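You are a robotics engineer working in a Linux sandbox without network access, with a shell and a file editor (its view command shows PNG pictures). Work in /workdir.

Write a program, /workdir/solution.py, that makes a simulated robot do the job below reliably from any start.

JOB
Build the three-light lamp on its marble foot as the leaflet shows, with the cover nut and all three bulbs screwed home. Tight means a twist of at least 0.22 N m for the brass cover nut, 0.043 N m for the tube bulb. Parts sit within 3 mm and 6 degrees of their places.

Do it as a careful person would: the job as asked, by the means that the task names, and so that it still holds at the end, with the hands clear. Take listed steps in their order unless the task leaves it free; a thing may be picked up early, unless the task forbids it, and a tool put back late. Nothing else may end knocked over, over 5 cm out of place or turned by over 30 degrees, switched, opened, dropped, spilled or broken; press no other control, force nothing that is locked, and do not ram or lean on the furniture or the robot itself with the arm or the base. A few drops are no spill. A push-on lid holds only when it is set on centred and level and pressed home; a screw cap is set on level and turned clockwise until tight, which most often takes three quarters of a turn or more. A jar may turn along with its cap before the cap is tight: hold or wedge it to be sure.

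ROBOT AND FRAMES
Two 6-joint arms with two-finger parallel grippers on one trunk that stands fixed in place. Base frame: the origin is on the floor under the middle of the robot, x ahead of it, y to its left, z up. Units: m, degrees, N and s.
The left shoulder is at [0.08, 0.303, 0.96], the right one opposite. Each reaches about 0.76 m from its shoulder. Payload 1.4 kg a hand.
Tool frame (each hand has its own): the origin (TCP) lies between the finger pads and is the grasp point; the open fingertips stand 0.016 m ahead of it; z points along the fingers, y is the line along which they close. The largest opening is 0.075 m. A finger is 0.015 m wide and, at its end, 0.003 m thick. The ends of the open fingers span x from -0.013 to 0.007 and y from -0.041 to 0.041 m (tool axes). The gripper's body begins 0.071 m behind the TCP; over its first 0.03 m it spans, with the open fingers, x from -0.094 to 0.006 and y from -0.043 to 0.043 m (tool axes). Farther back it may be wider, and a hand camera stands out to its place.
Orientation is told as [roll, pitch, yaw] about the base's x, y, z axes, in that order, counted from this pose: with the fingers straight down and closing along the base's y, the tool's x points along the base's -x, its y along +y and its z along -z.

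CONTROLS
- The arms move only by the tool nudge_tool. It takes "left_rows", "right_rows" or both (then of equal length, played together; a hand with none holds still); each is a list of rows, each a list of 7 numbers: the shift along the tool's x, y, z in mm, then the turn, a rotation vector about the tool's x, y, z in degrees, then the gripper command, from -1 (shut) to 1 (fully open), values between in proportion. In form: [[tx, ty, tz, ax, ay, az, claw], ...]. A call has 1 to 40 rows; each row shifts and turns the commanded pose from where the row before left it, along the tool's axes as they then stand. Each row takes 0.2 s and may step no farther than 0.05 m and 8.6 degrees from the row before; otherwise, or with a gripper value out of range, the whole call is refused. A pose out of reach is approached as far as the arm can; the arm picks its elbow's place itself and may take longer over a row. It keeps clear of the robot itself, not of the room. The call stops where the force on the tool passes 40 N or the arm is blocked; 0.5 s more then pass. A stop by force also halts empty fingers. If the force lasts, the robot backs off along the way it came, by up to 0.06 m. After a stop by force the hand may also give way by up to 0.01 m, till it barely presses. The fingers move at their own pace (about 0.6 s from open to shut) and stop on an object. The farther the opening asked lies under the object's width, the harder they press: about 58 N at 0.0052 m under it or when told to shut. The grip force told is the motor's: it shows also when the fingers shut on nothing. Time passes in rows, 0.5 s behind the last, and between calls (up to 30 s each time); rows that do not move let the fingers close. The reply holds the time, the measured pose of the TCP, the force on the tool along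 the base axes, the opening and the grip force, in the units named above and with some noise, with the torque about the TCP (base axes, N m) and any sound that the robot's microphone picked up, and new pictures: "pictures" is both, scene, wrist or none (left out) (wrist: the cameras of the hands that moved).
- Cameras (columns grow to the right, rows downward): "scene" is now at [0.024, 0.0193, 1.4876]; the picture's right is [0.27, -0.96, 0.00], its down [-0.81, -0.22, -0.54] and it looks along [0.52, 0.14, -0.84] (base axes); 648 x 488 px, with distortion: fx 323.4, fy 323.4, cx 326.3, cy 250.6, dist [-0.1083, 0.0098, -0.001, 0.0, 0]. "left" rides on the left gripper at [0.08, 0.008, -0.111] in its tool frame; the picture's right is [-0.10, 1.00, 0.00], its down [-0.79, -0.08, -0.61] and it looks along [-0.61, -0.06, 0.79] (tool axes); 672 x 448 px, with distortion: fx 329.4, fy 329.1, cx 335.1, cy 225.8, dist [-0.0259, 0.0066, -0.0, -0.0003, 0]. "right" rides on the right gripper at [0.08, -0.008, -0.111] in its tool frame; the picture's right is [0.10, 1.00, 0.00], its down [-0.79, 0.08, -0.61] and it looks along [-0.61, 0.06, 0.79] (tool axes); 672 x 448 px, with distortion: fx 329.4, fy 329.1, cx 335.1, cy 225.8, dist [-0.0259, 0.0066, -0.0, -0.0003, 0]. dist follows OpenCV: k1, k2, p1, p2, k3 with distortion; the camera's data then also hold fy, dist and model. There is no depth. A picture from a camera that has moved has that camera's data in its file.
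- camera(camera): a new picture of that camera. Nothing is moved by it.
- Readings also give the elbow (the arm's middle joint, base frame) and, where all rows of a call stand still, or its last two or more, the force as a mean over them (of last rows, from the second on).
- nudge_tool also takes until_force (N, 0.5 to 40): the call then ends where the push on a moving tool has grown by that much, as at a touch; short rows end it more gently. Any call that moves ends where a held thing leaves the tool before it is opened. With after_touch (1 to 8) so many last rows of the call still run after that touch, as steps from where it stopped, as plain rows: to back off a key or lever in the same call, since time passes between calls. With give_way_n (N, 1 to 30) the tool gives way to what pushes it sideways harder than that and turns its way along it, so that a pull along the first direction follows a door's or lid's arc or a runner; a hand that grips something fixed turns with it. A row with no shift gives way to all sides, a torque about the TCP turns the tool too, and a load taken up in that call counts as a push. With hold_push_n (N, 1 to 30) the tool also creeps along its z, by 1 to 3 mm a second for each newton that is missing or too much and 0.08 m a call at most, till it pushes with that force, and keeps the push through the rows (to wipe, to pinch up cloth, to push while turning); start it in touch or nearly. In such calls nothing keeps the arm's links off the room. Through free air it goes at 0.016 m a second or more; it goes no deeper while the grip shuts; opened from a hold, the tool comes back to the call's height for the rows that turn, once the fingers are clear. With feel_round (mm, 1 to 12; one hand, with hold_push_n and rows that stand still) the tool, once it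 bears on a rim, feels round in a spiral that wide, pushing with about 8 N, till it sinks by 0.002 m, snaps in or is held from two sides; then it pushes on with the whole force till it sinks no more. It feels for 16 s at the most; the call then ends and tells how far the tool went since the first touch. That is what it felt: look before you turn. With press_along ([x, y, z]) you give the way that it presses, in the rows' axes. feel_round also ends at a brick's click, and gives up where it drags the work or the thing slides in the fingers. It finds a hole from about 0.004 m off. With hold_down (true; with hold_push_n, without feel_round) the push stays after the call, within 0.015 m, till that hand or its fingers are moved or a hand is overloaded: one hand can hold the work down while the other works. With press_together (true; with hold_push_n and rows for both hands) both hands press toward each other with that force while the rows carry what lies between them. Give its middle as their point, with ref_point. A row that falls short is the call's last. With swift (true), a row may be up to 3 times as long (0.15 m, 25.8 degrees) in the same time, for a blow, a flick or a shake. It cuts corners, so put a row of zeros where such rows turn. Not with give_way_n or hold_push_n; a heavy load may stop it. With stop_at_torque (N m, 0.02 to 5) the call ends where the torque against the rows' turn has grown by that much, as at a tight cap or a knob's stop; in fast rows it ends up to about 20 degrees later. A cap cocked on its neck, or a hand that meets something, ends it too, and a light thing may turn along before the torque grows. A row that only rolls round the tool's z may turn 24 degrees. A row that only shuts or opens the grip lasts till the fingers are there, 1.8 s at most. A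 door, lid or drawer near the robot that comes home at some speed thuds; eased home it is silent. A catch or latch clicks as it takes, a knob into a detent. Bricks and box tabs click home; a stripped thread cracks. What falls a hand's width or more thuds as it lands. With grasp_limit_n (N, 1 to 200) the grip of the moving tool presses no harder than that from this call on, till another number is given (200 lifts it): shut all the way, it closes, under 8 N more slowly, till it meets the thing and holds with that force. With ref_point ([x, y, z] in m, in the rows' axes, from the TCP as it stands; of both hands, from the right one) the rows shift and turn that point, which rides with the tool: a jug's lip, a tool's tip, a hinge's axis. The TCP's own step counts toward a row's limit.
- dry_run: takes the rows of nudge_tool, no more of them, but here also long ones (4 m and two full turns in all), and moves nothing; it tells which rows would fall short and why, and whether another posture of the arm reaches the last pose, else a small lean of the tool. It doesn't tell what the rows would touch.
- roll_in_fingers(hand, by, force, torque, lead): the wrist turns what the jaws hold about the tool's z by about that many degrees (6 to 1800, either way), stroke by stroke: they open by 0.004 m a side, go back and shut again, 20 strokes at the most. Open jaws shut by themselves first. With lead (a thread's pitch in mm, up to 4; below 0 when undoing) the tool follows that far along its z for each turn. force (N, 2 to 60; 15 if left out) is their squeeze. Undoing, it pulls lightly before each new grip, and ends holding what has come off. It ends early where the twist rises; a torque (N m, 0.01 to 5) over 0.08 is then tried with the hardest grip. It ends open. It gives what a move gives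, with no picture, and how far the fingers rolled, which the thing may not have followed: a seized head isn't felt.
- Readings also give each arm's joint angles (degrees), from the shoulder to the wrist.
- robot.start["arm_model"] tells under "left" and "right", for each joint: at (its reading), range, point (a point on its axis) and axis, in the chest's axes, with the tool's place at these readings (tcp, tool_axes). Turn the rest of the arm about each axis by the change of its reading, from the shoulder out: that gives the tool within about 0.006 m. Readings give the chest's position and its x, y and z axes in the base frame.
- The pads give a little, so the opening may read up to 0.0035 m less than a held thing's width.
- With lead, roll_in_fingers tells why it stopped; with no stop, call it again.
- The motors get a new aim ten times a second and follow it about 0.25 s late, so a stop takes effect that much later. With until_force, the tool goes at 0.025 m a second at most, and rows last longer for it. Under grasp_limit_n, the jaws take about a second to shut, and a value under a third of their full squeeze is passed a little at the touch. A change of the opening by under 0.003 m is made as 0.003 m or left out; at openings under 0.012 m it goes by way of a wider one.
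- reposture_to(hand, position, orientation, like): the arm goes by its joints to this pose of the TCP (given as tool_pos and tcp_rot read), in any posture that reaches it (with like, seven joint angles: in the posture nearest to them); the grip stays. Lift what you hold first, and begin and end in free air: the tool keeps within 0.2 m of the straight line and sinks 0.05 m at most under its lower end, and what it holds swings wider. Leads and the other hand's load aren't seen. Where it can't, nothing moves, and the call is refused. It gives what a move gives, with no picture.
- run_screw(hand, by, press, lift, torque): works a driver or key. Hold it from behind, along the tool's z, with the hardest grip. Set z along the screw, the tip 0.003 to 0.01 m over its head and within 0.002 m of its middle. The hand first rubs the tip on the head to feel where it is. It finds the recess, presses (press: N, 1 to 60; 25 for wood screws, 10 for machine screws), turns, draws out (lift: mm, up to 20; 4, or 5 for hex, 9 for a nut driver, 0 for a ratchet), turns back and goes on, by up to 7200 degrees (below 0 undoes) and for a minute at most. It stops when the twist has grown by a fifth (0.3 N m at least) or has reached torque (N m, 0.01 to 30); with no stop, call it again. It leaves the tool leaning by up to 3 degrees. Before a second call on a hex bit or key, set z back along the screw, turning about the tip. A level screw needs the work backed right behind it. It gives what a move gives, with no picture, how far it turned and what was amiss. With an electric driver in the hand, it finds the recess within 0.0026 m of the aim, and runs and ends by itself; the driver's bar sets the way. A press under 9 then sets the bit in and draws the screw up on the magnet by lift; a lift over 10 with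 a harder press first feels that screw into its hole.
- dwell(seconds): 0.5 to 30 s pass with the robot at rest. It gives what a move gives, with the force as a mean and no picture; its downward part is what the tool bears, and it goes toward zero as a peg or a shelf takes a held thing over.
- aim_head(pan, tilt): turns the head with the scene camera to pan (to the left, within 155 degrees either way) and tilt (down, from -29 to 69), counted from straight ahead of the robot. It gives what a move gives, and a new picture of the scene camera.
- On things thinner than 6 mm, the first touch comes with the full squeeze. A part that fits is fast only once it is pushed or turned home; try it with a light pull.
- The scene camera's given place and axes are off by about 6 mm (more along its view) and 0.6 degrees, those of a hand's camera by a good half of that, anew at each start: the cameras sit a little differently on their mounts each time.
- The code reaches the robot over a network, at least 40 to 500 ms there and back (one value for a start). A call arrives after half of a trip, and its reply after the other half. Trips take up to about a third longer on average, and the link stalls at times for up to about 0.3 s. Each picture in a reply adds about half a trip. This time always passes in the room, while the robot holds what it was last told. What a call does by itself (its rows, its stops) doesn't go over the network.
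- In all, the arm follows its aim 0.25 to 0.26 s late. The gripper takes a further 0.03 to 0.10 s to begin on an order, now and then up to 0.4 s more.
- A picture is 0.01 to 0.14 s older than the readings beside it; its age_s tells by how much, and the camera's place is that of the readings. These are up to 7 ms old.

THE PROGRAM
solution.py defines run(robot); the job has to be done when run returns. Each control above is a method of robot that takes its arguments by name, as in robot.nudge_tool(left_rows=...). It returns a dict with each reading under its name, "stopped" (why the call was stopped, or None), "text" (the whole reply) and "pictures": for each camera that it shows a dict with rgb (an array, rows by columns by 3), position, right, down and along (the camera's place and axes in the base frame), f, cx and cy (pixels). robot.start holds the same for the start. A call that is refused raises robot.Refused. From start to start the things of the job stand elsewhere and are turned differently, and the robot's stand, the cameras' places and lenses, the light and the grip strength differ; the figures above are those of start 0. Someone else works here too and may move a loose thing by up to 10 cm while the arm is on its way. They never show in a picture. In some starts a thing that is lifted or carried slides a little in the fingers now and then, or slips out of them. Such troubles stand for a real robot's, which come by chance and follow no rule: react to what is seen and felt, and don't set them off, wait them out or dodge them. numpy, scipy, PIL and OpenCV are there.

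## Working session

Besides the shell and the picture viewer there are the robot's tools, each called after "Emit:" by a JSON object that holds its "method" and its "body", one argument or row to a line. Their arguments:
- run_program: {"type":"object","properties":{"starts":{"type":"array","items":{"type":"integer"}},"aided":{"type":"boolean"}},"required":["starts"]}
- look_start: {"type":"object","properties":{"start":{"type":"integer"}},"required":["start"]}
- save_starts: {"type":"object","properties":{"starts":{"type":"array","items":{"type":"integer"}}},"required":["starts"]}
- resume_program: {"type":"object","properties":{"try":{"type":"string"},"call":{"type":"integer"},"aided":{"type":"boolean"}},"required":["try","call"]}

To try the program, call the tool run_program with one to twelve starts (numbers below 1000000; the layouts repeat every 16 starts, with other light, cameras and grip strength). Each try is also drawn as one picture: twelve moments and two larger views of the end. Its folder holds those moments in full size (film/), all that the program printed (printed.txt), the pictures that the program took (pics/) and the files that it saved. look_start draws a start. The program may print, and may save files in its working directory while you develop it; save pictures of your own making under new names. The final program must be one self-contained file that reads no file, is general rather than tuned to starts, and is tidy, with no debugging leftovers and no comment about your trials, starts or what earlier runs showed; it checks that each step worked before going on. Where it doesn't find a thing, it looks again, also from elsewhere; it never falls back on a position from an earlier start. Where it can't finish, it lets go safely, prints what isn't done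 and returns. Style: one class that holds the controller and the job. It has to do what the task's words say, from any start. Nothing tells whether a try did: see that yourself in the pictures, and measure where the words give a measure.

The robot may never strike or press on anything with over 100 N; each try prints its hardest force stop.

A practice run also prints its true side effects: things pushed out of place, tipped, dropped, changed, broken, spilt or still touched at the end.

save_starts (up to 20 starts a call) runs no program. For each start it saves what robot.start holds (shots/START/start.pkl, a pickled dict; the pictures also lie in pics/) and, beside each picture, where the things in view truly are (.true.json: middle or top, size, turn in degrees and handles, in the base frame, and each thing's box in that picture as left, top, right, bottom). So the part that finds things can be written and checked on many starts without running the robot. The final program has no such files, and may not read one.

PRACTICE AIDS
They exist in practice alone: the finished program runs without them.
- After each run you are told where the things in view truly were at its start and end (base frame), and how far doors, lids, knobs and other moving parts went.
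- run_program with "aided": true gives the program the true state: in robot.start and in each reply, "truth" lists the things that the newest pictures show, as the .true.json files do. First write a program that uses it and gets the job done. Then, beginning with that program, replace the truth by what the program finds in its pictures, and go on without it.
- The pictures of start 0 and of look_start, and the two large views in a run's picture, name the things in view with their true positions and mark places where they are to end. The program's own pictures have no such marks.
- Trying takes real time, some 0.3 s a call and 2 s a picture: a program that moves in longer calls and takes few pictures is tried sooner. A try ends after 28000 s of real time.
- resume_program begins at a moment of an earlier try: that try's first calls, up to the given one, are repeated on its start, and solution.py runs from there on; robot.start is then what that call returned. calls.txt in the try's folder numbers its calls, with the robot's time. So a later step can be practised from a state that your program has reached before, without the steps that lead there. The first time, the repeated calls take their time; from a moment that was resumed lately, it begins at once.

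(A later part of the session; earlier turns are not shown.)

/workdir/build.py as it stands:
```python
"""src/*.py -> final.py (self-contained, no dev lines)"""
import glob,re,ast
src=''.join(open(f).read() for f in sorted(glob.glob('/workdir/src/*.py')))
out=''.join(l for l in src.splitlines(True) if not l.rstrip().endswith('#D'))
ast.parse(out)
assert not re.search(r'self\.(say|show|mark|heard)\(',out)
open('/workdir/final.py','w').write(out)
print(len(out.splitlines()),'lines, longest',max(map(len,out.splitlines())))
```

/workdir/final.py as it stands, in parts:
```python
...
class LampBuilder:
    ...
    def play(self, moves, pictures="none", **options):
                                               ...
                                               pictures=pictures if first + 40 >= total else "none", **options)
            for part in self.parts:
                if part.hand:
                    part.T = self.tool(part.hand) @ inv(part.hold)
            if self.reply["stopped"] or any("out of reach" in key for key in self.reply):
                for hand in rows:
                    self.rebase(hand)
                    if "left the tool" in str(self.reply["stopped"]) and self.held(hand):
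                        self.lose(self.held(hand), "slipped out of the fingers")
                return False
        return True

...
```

Emit:
{"method": "run_program", "body": {
  "starts": [0,2,3,5,6,9,12,15]
}}

```text
start 0: the program ran to its end; ended at 1063 s after 338 calls; force stops 0; side effects: none; picture: runs/038_start0/film.png
truly, at the start (base frame, m): marble lamp foot middle [0.459, 0.216, 0.799], turned 2.0 degrees; turned red column middle [0.319, -0.221, 0.769], turned 145.0 degrees; brass arm hub middle [0.356, 0.088, 0.751], turned 32.0 degrees; black lamp arm middle [0.411, -0.098, 0.78], turned -129.0 degrees; brass drip cup middle [0.338, 0.5, 0.745], turned -7.0 degrees; cream candle sleeve middle [0.291, 0.326, 0.765], turned -117.0 degrees; indigo candle shade middle [0.32, 0.6, 0.775], turned -90.0 degrees; black lamp arm middle [0.506, 0.033, 0.78], turned -4.0 degrees; brass drip cup middle [0.379, 0.349, 0.745], turned 33.0 degrees; cream candle sleeve middle [0.317, 0.73, 0.765], turned -89.0 degrees; indigo candle shade middle [0.472, 0.597, 0.775], turned -110.0 degrees; black lamp arm middle [0.239, 0.117, 0.78], turned -114.0 degrees; brass drip cup middle [0.497, 0.362, 0.745], turned -64.0 degrees; cream candle sleeve middle [0.328, 0.245, 0.765], turned 114.0 degrees; indigo candle shade middle [0.476, 0.466, 0.775], turned -92.0 degrees; brass cover nut middle [0.304, -0.052, 0.761], turned 99.0 degrees
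truly, at the end (base frame, m): marble lamp foot middle [0.459, 0.216, 0.799], turned 2.0 degrees; turned red column middle [0.294, -0.182, 0.769], turned 140.0 degrees; brass arm hub middle [0.346, 0.068, 0.751], turned 64.0 degrees; black lamp arm middle [0.436, -0.071, 0.78], turned -127.0 degrees; brass drip cup middle [0.334, 0.497, 0.745], turned -6.0 degrees; cream candle sleeve middle [0.291, 0.326, 0.765], turned -117.0 degrees; indigo candle shade middle [0.311, 0.186, 0.775], turned 164.0 degrees; brass drip cup middle [0.379, 0.348, 0.745], turned 33.0 degrees; black lamp arm middle [0.399, -0.176, 0.78], turned -44.0 degrees; brass drip cup middle [0.538, 0.213, 0.756], turned -116.0 degrees; cream candle sleeve middle [0.389, -0.025, 0.765], turned -105.0 degrees; brass cover nut middle [0.295, -0.041, 0.761], turned 96.0 degrees; tube bulb middle [0.28, -0.285, 0.752], turned -103.0 degrees; tube bulb middle [0.479, -0.243, 0.752], turned 4.0 degrees; tube bulb middle [0.433, 0.128, 0.752], turned -105.0 degrees; three-hole bulb holder middle [0.525, -0.165, 0.75], turned -90.0 degrees

start 2: the program ran to its end; ended at 1188 s after 301 calls; force stops 0; side effects: cl candle1 on the floor; picture: runs/038_start2/film.png
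truly, at the start (base frame, m): marble lamp foot middle [0.48, 0.18, 0.799], turned -90.0 degrees; turned red column middle [0.403, 0.033, 0.769], turned 48.0 degrees; brass arm hub middle [0.319, 0.047, 0.751], turned 5.0 degrees; black lamp arm middle [0.427, -0.183, 0.78], turned 45.0 degrees; brass drip cup middle [0.354, 0.13, 0.745], turned 54.0 degrees; cream candle sleeve middle [0.362, 0.4, 0.765], turned 45.0 degrees; indigo candle shade middle [0.36, 0.648, 0.775], turned 109.0 degrees; black lamp arm middle [0.304, -0.108, 0.78], turned -80.0 degrees; brass drip cup middle [0.437, 0.335, 0.745], turned 19.0 degrees; cream candle sleeve middle [0.348, 0.33, 0.765], turned -10.0 degrees; indigo candle shade middle [0.521, 0.606, 0.775], turned 148.0 degrees; black lamp arm middle [0.513, -0.138, 0.78], turned 86.0 degrees; brass drip cup middle [0.526, 0.302, 0.745], turned -121.0 degrees; cream candle sleeve middle [0.314, 0.266, 0.765], turned 154.0 degrees; indigo candle shade middle [0.542, 0.417, 0.775], turned -94.0 degrees; brass cover nut middle [0.375, -0.072, 0.761], turned 2.0 degrees
truly, at the end (base frame, m): marble lamp foot middle [0.48, 0.18, 0.799], turned -90.0 degrees; turned red column middle [0.409, -0.005, 0.769], turned 89.0 degrees; brass arm hub middle [0.326, 0.055, 0.751], turned 45.0 degrees; black lamp arm middle [0.427, -0.183, 0.78], turned 45.0 degrees; brass drip cup middle [0.382, 0.075, 0.745], turned 68.0 degrees; cream candle sleeve middle [0.362, 0.4, 0.765], turned 45.0 degrees; indigo candle shade middle [0.454, 0.495, 0.775], turned 101.0 degrees; black lamp arm middle [0.283, -0.036, 0.78], turned -71.0 degrees; brass drip cup middle [0.437, 0.335, 0.745], turned 19.0 degrees; cream candle sleeve middle [0.465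, 0.305, 0.017], turned -81.0 degrees; indigo candle shade middle [0.516, 0.605, 0.775], turned 149.0 degrees; black lamp arm middle [0.567, -0.101, 0.75], turned 75.0 degrees; brass drip cup middle [0.526, 0.302, 0.745], turned -121.0 degrees; indigo candle shade middle [0.541, 0.421, 0.775], turned -103.0 degrees; brass cover nut middle [0.343, -0.053, 0.761], turned -24.0 degrees; tube bulb middle [0.543, -0.275, 0.752], turned -56.0 degrees

start 3: the program ran to its end; ended at 1179 s after 316 calls; force stops 0; side effects: cl arm0 on the floor; cl bulb2 on the floor; picture: runs/038_start3/film.png
truly, at the start (base frame, m): marble lamp foot middle [0.423, 0.057, 0.799], turned -178.0 degrees; turned red column middle [0.368, -0.149, 0.769], turned -87.0 degrees; brass arm hub middle [0.281, -0.143, 0.751], turned -58.0 degrees; black lamp arm middle [0.283, -0.294, 0.78], turned -84.0 degrees; brass drip cup middle [0.342, 0.189, 0.745], turned 166.0 degrees; cream candle sleeve middle [0.302, 0.095, 0.765], turned 65.0 degrees; indigo candle shade middle [0.311, 0.53, 0.775], turned 48.0 degrees; black lamp arm middle [0.324, -0.06, 0.78], turned 167.0 degrees; brass drip cup middle [0.236, 0.205, 0.745], turned 160.0 degrees; cream candle sleeve middle [0.301, 0.356, 0.765], turned 84.0 degrees; indigo candle shade middle [0.454, 0.496, 0.775], turned 87.0 degrees; black lamp arm middle [0.437, -0.387, 0.78], turned -79.0 degrees; brass drip cup middle [0.426, 0.191, 0.745], turned -84.0 degrees; cream candle sleeve middle [0.307, 0.257, 0.765], turned -6.0 degrees; indigo candle shade middle [0.491, 0.341, 0.775], turned -82.0 degrees; brass cover nut middle [0.469, -0.117, 0.761], turned 167.0 degrees
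truly, at the end (base frame, m): marble lamp foot middle [0.423, 0.057, 0.799], turned -178.0 degrees; turned red column middle [0.411, -0.103, 0.769], turned -89.0 degrees; brass arm hub middle [0.304, -0.09, 0.751], turned -29.0 degrees; brass drip cup middle [0.342, 0.189, 0.745], turned 166.0 degrees; cream candle sleeve middle [0.356, -0.165, 0.765], turned -103.0 degrees; indigo candle shade middle [0.305, 0.523, 0.775], turned 47.0 degrees; black lamp arm middle [0.323, -0.057, 0.78], turned 164.0 degrees; brass drip cup middle [0.236, 0.205, 0.745], turned 160.0 degrees; cream candle sleeve middle [0.301, 0.356, 0.765], turned 84.0 degrees; indigo candle shade middle [0.447, 0.496, 0.775], turned 88.0 degrees; black lamp arm middle [0.425, -0.357, 0.78], turned -77.0 degrees; brass drip cup middle [0.418, 0.193, 0.745], turned -84.0 degrees; cream candle sleeve middle [0.446, -0.206, 0.765], turned 17.0 degrees; indigo candle shade middle [0.489, 0.34, 0.775], turned -82.0 degrees; brass cover nut middle [0.464, -0.12, 0.761], turned 165.0 degrees; tube bulb middle [0.595, 0.021, 0.752], turned 110.0 degrees

start 5: the program ran to its end; ended at 1518 s after 374 calls; force stops 0; side effects: cl bulb1 is still touched; picture: runs/038_start5/film.png
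truly, at the start (base frame, m): marble lamp foot middle [0.466, 0.114, 0.799], turned 92.0 degrees; turned red column middle [0.249, 0.016, 0.769], turned -8.0 degrees; brass arm hub middle [0.377, -0.354, 0.751], turned 163.0 degrees; black lamp arm middle [0.312, -0.25, 0.78], turned -158.0 degrees; brass drip cup middle [0.377, 0.302, 0.745], turned -13.0 degrees; cream candle sleeve middle [0.348, 0.186, 0.765], turned 165.0 degrees; indigo candle shade middle [0.308, 0.566, 0.775], turned -32.0 degrees; black lamp arm middle [0.315, 0.021, 0.78], turned 94.0 degrees; brass drip cup middle [0.452, 0.586, 0.745], turned -77.0 degrees; cream candle sleeve middle [0.288, 0.319, 0.765], turned -92.0 degrees; indigo candle shade middle [0.477, 0.481, 0.775], turned -85.0 degrees; black lamp arm middle [0.393, -0.059, 0.78], turned 120.0 degrees; brass drip cup middle [0.48, 0.229, 0.745], turned -83.0 degrees; cream candle sleeve middle [0.255, 0.204, 0.765], turned 96.0 degrees; indigo candle shade middle [0.478, 0.342, 0.775], turned -86.0 degrees; brass cover nut middle [0.5, -0.101, 0.761], turned 12.0 degrees
truly, at the end (base frame, m): marble lamp foot middle [0.466, 0.114, 0.799], turned 92.0 degrees; turned red column middle [0.457, -0.154, 0.769], turned 71.0 degrees; brass arm hub middle [0.398, -0.198, 0.758], turned 164.0 degrees; black lamp arm middle [0.336, -0.243, 0.78], turned -158.0 degrees; brass drip cup middle [0.377, 0.302, 0.745], turned -13.0 degrees; cream candle sleeve middle [0.361, -0.145, 0.765], turned -147.0 degrees; indigo candle shade middle [0.298, 0.561, 0.775], turned -31.0 degrees; black lamp arm middle [0.315, 0.021, 0.78], turned 94.0 degrees; cream candle sleeve middle [0.288, 0.319, 0.765], turned -92.0 degrees; indigo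 candle shade middle [0.477, 0.481, 0.775], turned -85.0 degrees; black lamp arm middle [0.413, -0.094, 0.783], turned 121.0 degrees; brass drip cup middle [0.48, 0.229, 0.745], turned -83.0 degrees; cream candle sleeve middle [0.329, 0.404, 0.765], turned -9.0 degrees; indigo candle shade middle [0.413, 0.223, 0.783], turned -95.0 degrees; brass cover nut middle [0.497, -0.099, 0.761], turned 13.0 degrees; tube bulb middle [0.507, -0.013, 0.752], turned -123.0 degrees

start 6: the program ran to its end; ended at 1316 s after 387 calls; force stops 0; side effects: cl candle0 on the floor; picture: runs/038_start6/film.png
truly, at the start (base frame, m): marble lamp foot middle [0.504, 0.19, 0.799], turned 74.0 degrees; turned red column middle [0.462, -0.143, 0.769], turned -97.0 degrees; brass arm hub middle [0.489, -0.005, 0.751], turned 86.0 degrees; black lamp arm middle [0.378, 0.046, 0.78], turned -157.0 degrees; brass drip cup middle [0.351, 0.515, 0.745], turned 156.0 degrees; cream candle sleeve middle [0.331, 0.397, 0.765], turned 177.0 degrees; indigo candle shade middle [0.391, 0.626, 0.775], turned 80.0 degrees; black lamp arm middle [0.324, -0.251, 0.78], turned 92.0 degrees; brass drip cup middle [0.434, 0.341, 0.745], turned -14.0 degrees; cream candle sleeve middle [0.345, 0.132, 0.765], turned 9.0 degrees; indigo candle shade middle [0.533, 0.65, 0.775], turned -48.0 degrees; black lamp arm middle [0.479, -0.22, 0.78], turned -157.0 degrees; brass drip cup middle [0.533, 0.348, 0.745], turned -103.0 degrees; cream candle sleeve middle [0.285, 0.262, 0.765], turned 126.0 degrees; indigo candle shade middle [0.528, 0.486, 0.775], turned -106.0 degrees; brass cover nut middle [0.336, -0.145, 0.761], turned -160.0 degrees
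truly, at the end (base frame, m): marble lamp foot middle [0.391, 0.175, 0.799], turned 68.0 degrees; turned red column middle [0.395, -0.033, 0.769], turned 153.0 degrees; brass arm hub middle [0.483, -0.001, 0.751], turned 85.0 degrees; black lamp arm middle [0.378, 0.046, 0.78], turned -157.0 degrees; brass drip cup middle [0.351, 0.515, 0.745], turned 156.0 degrees; indigo candle shade middle [0.391, 0.626, 0.775], turned 80.0 degrees; black lamp arm middle [0.322, -0.269, 0.78], turned 91.0 degrees; brass drip cup middle [0.428, 0.341, 0.745], turned -14.0 degrees; cream candle sleeve middle [0.487, -0.132, 0.765], turned 22.0 degrees; indigo candle shade middle [0.529, 0.265, 0.775], turned -81.0 degrees; black lamp arm middle [0.423, 0.327, 0.752], turned -37.0 degrees; brass drip cup middle [0.533, 0.348, 0.745], turned -104.0 degrees; cream candle sleeve middle [0.285, 0.262, 0.765], turned 126.0 degrees; indigo candle shade middle [0.492, 0.389, 0.781], turned -111.0 degrees; brass cover nut middle [0.338, -0.024, 0.761], turned -127.0 degrees; tube bulb middle [0.478, -0.312, 0.752], turned -74.0 degrees

start 9: the program ran to its end; ended at 1472 s after 410 calls; force stops 0; side effects: cl arm0 on the floor; cl bulb0 on the floor; picture: runs/038_start9/film.png
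truly, at the start (base frame, m): marble lamp foot middle [0.497, 0.104, 0.799], turned -90.0 degrees; turned red column middle [0.328, 0.063, 0.769], turned 130.0 degrees; brass arm hub middle [0.32, -0.152, 0.751], turned -145.0 degrees; black lamp arm middle [0.282, -0.322, 0.78], turned -114.0 degrees; brass drip cup middle [0.4, 0.326, 0.745], turned 133.0 degrees; cream candle sleeve middle [0.324, 0.302, 0.765], turned -112.0 degrees; indigo candle shade middle [0.357, 0.557, 0.775], turned -4.0 degrees; black lamp arm middle [0.478, -0.124, 0.78], turned -73.0 degrees; brass drip cup middle [0.468, 0.235, 0.745], turned -59.0 degrees; cream candle sleeve middle [0.353, 0.427, 0.765], turned -158.0 degrees; indigo candle shade middle [0.525, 0.485, 0.775], turned -73.0 degrees; black lamp arm middle [0.558, -0.112, 0.78], turned 100.0 degrees; brass drip cup middle [0.555, 0.223, 0.745], turned -84.0 degrees; cream candle sleeve middle [0.374, 0.136, 0.765], turned 99.0 degrees; indigo candle shade middle [0.534, 0.344, 0.775], turned -83.0 degrees; brass cover nut middle [0.332, -0.027, 0.761], turned -158.0 degrees
truly, at the end (base frame, m): marble lamp foot middle [0.497, 0.104, 0.799], turned -90.0 degrees; turned red column middle [0.381, 0.101, 0.762], turned 179.0 degrees; brass arm hub middle [0.305, -0.16, 0.751], turned -148.0 degrees; brass drip cup middle [0.4, 0.326, 0.745], turned 133.0 degrees; cream candle sleeve middle [0.324, 0.302, 0.765], turned -112.0 degrees; indigo candle shade middle [0.356, 0.558, 0.775], turned -4.0 degrees; black lamp arm middle [0.356, -0.043, 0.757], turned -106.0 degrees; brass drip cup middle [0.467, 0.236, 0.745], turned -59.0 degrees; cream candle sleeve middle [0.342, 0.079, 0.765], turned -170.0 degrees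; indigo candle shade middle [0.52, 0.486, 0.775], turned -73.0 degrees; black lamp arm middle [0.357, -0.17, 0.752], turned 76.0 degrees; brass drip cup middle [0.377, -0.089, 0.745], turned 100.0 degrees; cream candle sleeve middle [0.423, 0.072, 0.765], turned 108.0 degrees; indigo candle shade middle [0.477, 0.178, 0.792], turned -101.0 degrees; brass cover nut middle [0.331, -0.014, 0.761], turned -129.0 degrees; tube bulb middle [0.318, -1.351, 0.012], turned 179.0 degrees

start 12: the program ran to its end; ended at 1263 s after 330 calls; force stops 0; side effects: cl bulb1 on the floor; cl candle2 on the floor; picture: runs/038_start12/film.png
truly, at the start (base frame, m): marble lamp foot middle [0.483, 0.049, 0.799], turned 2.0 degrees; turned red column middle [0.424, -0.417, 0.769], turned 128.0 degrees; brass arm hub middle [0.442, -0.109, 0.751], turned -4.0 degrees; black lamp arm middle [0.409, -0.325, 0.78], turned -32.0 degrees; brass drip cup middle [0.337, -0.013, 0.745], turned -57.0 degrees; cream candle sleeve middle [0.366, 0.172, 0.765], turned -53.0 degrees; indigo candle shade middle [0.343, 0.534, 0.775], turned -54.0 degrees; black lamp arm middle [0.573, -0.138, 0.78], turned 88.0 degrees; brass drip cup middle [0.454, 0.178, 0.745], turned -105.0 degrees; cream candle sleeve middle [0.389, 0.273, 0.765], turned -58.0 degrees; indigo candle shade middle [0.493, 0.525, 0.775], turned 178.0 degrees; black lamp arm middle [0.506, -0.22, 0.78], turned -75.0 degrees; brass drip cup middle [0.557, 0.24, 0.745], turned -80.0 degrees; cream candle sleeve middle [0.302, 0.29, 0.765], turned -167.0 degrees; indigo candle shade middle [0.509, 0.369, 0.775], turned 15.0 degrees; brass cover nut middle [0.37, -0.155, 0.761], turned -90.0 degrees
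truly, at the end (base frame, m): marble lamp foot middle [0.483, 0.049, 0.799], turned 2.0 degrees; turned red column middle [0.421, -0.417, 0.769], turned 128.0 degrees; brass arm hub middle [0.436, -0.112, 0.751], turned -3.0 degrees; black lamp arm middle [0.409, -0.325, 0.78], turned -32.0 degrees; brass drip cup middle [0.34, -0.008, 0.745], turned -71.0 degrees; cream candle sleeve middle [0.366, 0.172, 0.765], turned -53.0 degrees; indigo candle shade middle [0.342, 0.535, 0.775], turned -53.0 degrees; black lamp arm middle [0.56, -0.176, 0.78], turned 101.0 degrees; brass drip cup middle [0.453, 0.176, 0.745], turned -102.0 degrees; cream candle sleeve middle [0.39, 0.272, 0.765], turned -58.0 degrees; indigo candle shade middle [0.624, 0.188, 0.778], turned -25.0 degrees; black lamp arm middle [0.403, -0.138, 0.783], turned -35.0 degrees; brass drip cup middle [0.557, 0.24, 0.745], turned -80.0 degrees; indigo candle shade middle [0.478, 0.236, 0.781], turned -3.0 degrees; brass cover nut middle [0.349, -0.102, 0.761], turned -79.0 degrees; tube bulb middle [0.414, -0.248, 0.752], turned -178.0 degrees

start 15: the program ran to its end; ended at 1410 s after 401 calls; force stops 0; side effects: none; picture: runs/038_start15/film.png
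truly, at the start (base frame, m): marble lamp foot middle [0.472, 0.03, 0.799], turned 90.0 degrees; turned red column middle [0.58, -0.043, 0.769], turned 92.0 degrees; brass arm hub middle [0.305, -0.107, 0.751], turned 84.0 degrees; black lamp arm middle [0.47, -0.399, 0.78], turned 9.0 degrees; brass drip cup middle [0.333, -0.01, 0.745], turned 177.0 degrees; cream candle sleeve middle [0.327, 0.284, 0.765], turned 31.0 degrees; indigo candle shade middle [0.342, 0.506, 0.775], turned -88.0 degrees; black lamp arm middle [0.497, -0.137, 0.78], turned 175.0 degrees; brass drip cup middle [0.461, 0.215, 0.745], turned -87.0 degrees; cream candle sleeve middle [0.317, 0.378, 0.765], turned 155.0 degrees; indigo candle shade middle [0.477, 0.54, 0.775], turned -56.0 degrees; black lamp arm middle [0.489, -0.233, 0.78], turned -98.0 degrees; brass drip cup middle [0.548, 0.236, 0.745], turned -52.0 degrees; cream candle sleeve middle [0.449, 0.142, 0.765], turned 68.0 degrees; indigo candle shade middle [0.464, 0.351, 0.775], turned 96.0 degrees; brass cover nut middle [0.351, 0.151, 0.761], turned 107.0 degrees
truly, at the end (base frame, m): marble lamp foot middle [0.472, 0.03, 0.799], turned 90.0 degrees; turned red column middle [0.497, 0.31, 0.769], turned -41.0 degrees; brass arm hub middle [0.303, -0.103, 0.751], turned 84.0 degrees; black lamp arm middle [0.404, -0.228, 0.78], turned 20.0 degrees; brass drip cup middle [0.336, 0.023, 0.745], turned 133.0 degrees; cream candle sleeve middle [0.518, 0.155, 0.765], turned 118.0 degrees; indigo candle shade middle [0.38, 0.441, 0.775], turned -92.0 degrees; black lamp arm middle [0.493, -0.137, 0.78], turned 164.0 degrees; brass drip cup middle [0.461, 0.215, 0.745], turned -88.0 degrees; cream candle sleeve middle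 [0.317, 0.378, 0.765], turned 155.0 degrees; indigo candle shade middle [0.497, 0.238, 0.8], turned -68.0 degrees; black lamp arm middle [0.488, -0.316, 0.78], turned -109.0 degrees; brass drip cup middle [0.554, 0.231, 0.745], turned -45.0 degrees; cream candle sleeve middle [0.407, -0.281, 0.765], turned 86.0 degrees; indigo candle shade middle [0.43, 0.206, 0.781], turned 92.0 degrees; brass cover nut middle [0.342, 0.095, 0.761], turned 44.0 degrees
```

```bash
cd /workdir; for d in runs/038_*; do echo "== $d"; grep -E "RESULT|DROP|Trace" $d/dev.txt | awk '/DROP/{k=$4; h=$NF; sub(/]/,"",h); next} {$2=""; print $0, "k" k, h}' | sed 's/out of the fingers//g; s/the //g' | cut -c1-170 | awk '/ OK k found k/{printf "%s(%s) ",$2,$(NF-1); next} {print ""; printf "%s  ", $0}'; echo; done
```

```text
== runs/038_start0
arm(k0) shade(k4) 
77  column OK k found column94 air column49 direct k3 88.2  hub(k6) nut(k0) sleeve(k4) bulb(k2) 
184  cup FAIL k <can't find cup> <can't find cup> k5   
221  arm OK k found arm96 table arm96 table k6 84.9  shade(k8) 
271  sleeve OK k found sleeve82 air sleeve63 table k3 84.2  bulb(k0) 
326  arm OK k found arm96 table arm96 table k0 82.4  
338  shade OK k shade2 table k0 82.4  
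== runs/038_start12
arm(k0) 
75  shade FAIL k <can't find cup, shade> <can't find cup> k5 85.4  column(k0) hub(k0) nut(k3) 
167  sleeve FAIL k <can't find sleeve> <can't find sleeve> k0 81.3  
216  bulb FAIL k <can't find bulb> <can't find bulb> k0 82.1  cup(k3) arm(k7) shade(found) sleeve(k0) bulb(k0) arm(k0) 
330  shade FAIL k found shade180 - <no way to move shade> shade180 - <no way to move shade> shade180 - <no way to move shade> k10 91.4  
== runs/038_start15
arm(k0) 
75  shade FAIL k <can't find cup> <can't find cup> k5 85.6  
113  column OK k found column94 air column25 direct k3 88.6  hub(found) nut(k6) 
189  sleeve OK k found sleeve82 table k8 88.6  bulb(k8) cup(k7) arm(k7) 
285  shade FAIL k <can't find cup, shade> <can't find cup, shade> k10 86.5  
331  sleeve OK k found sleeve82 air <fingers met something beside sleeve> sleeve82 air sleeve41 direct k0 82.9  bulb(k0) 
387  arm OK k found arm96 table arm96 table k9   shade(k4) 
== runs/038_start2
arm(k0) shade(k7) 
77  column OK k found column94 air column73 direct k0 83.5  hub(k7) nut(k5) 
153  sleeve FAIL k <can't find sleeve> <can't find sleeve> k0 81.7  bulb(k9) cup(k6) 
196  arm FAIL k found arm96 - <no way to move arm> arm96 - <no way to move arm> arm96 - <no way to move arm> k6   shade(k0) 
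260  sleeve FAIL k <can't find sleeve> <can't find sleeve> k8 88.7  bulb(k9) arm(k0) shade(k0) 
== runs/038_start3
arm(k0) shade(k0) column(k0) hub(k5) nut(k5) 
110  sleeve OK k found sleeve82 air sleeve50 table k10 87.7  bulb(found) cup(k0) arm(k0) shade(k0) 
201  sleeve OK k found sleeve82 air sleeve52 table k0 81.6  
252  bulb FAIL k <can't find bulb> <can't find bulb> k0 82.4  
302  arm FAIL k <can't find arm> <can't find arm> k0 81.1  shade(k0) 
== runs/038_start5
arm(k0) shade(k7) 
94  column OK k found column94 air column51 table k7 90.7  
144  hub FAIL k <can't find hub> <can't find hub> k6 90.3  nut(k0) 
193  sleeve OK k found sleeve82 air sleeve53 table k4 86.9  bulb(k0) cup(k0) arm(k0) shade(k0) 
273  sleeve OK k found sleeve82 table k8 88.2  
323  bulb FAIL k <can't find bulb> <can't find bulb> k3   
374  arm FAIL k <can't find arm> <can't find cup> k0 84.7  
== runs/038_start6
arm(k0) shade(k6) 
78  column OK k found column94 air column53 table k4 89.4  hub(k0) nut(k5) 
144  sleeve OK k found sleeve82 air sleeve59 table k0 81.4  bulb(k0) cup(k0) arm(k0) 
239  shade FAIL k <can't find cup, shade> <can't find cup, shade> k6 97.4  
289  sleeve FAIL k <can't find sleeve> <can't find sleeve> k0 81.6  bulb(k0) 
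356  arm FAIL k found arm96 table <arm isn't where it was> <can't find arm> k5 92.1  shade(k10) 
== runs/038_start9

61  arm FAIL k <can't find arm, sleeve> <can't find arm> k0 81.4  shade(k0) 
107  column FAIL k found column94 - <no way to move column> column94 - <no way to move column> column94 - <no way to move column> k6 87.9  hub(k0) nut(k0) 
173  sleeve OK k found sleeve82 air sleeve79 table k7 88.1  bulb(k0) 
227  cup OK k found cup180 air cup89 table k0 83.6  
276  arm FAIL k <can't find arm, cup> <can't find arm, cup, bulb> k7 90.7  shade(k0) 
297  sleeve OK k k0 80.9  bulb(k0) 
360  arm FAIL k found arm96 - <no way to move arm> arm96 table <fingers met something beside arm> arm96 table <fingers met something beside arm> k5 89.2  
410  shade FAIL k <can't find shade> <can't find shade> k7 95.2  
```

```bash
cd /workdir && ls && wc -l src/* && cat sol_dev.py && cat build.py
```

```text
__pycache__
build.py
devlib.py
devrun.py
dims.py
dv.py
errfit.py
final.py
fits.py
kin.py
kin0.py
lg
mont.py
pics
rect.py
runs
sfm.py
shots
sol_dev.py
solution.py
src
src_029
src_034
src_036
start0
t_ba.py
tmp
zoom.py
   310 src/a_head.py
   143 src/b1_shapes.py
   157 src/b2_fit.py
   232 src/b3_find.py
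   128 src/b4_plan.py
   209 src/c_ctl.py
    94 src/d_look.py
   318 src/e_plan.py
   218 src/f_skill.py
   201 src/g_hand.py
   123 src/h_job.py
  2133 total
import sys
sys.path.insert(0,'/workdir')
from devrun import *
def run(robot):
    b=Dev(robot)
    try:
        b.build()
    except Exception:
        b.say(traceback.format_exc());print('CRASH',traceback.format_exc()[-600:])
"""src/*.py -> final.py (self-contained, no dev lines)"""
import glob,re,ast
src=''.join(open(f).read() for f in sorted(glob.glob('/workdir/src/*.py')))
out=''.join(l for l in src.splitlines(True) if not l.rstrip().endswith('#D'))
ast.parse(out)
assert not re.search(r'self\.(say|show|mark|heard)\(',out)
open('/workdir/final.py','w').write(out)
print(len(out.splitlines()),'lines, longest',max(map(len,out.splitlines())))
```

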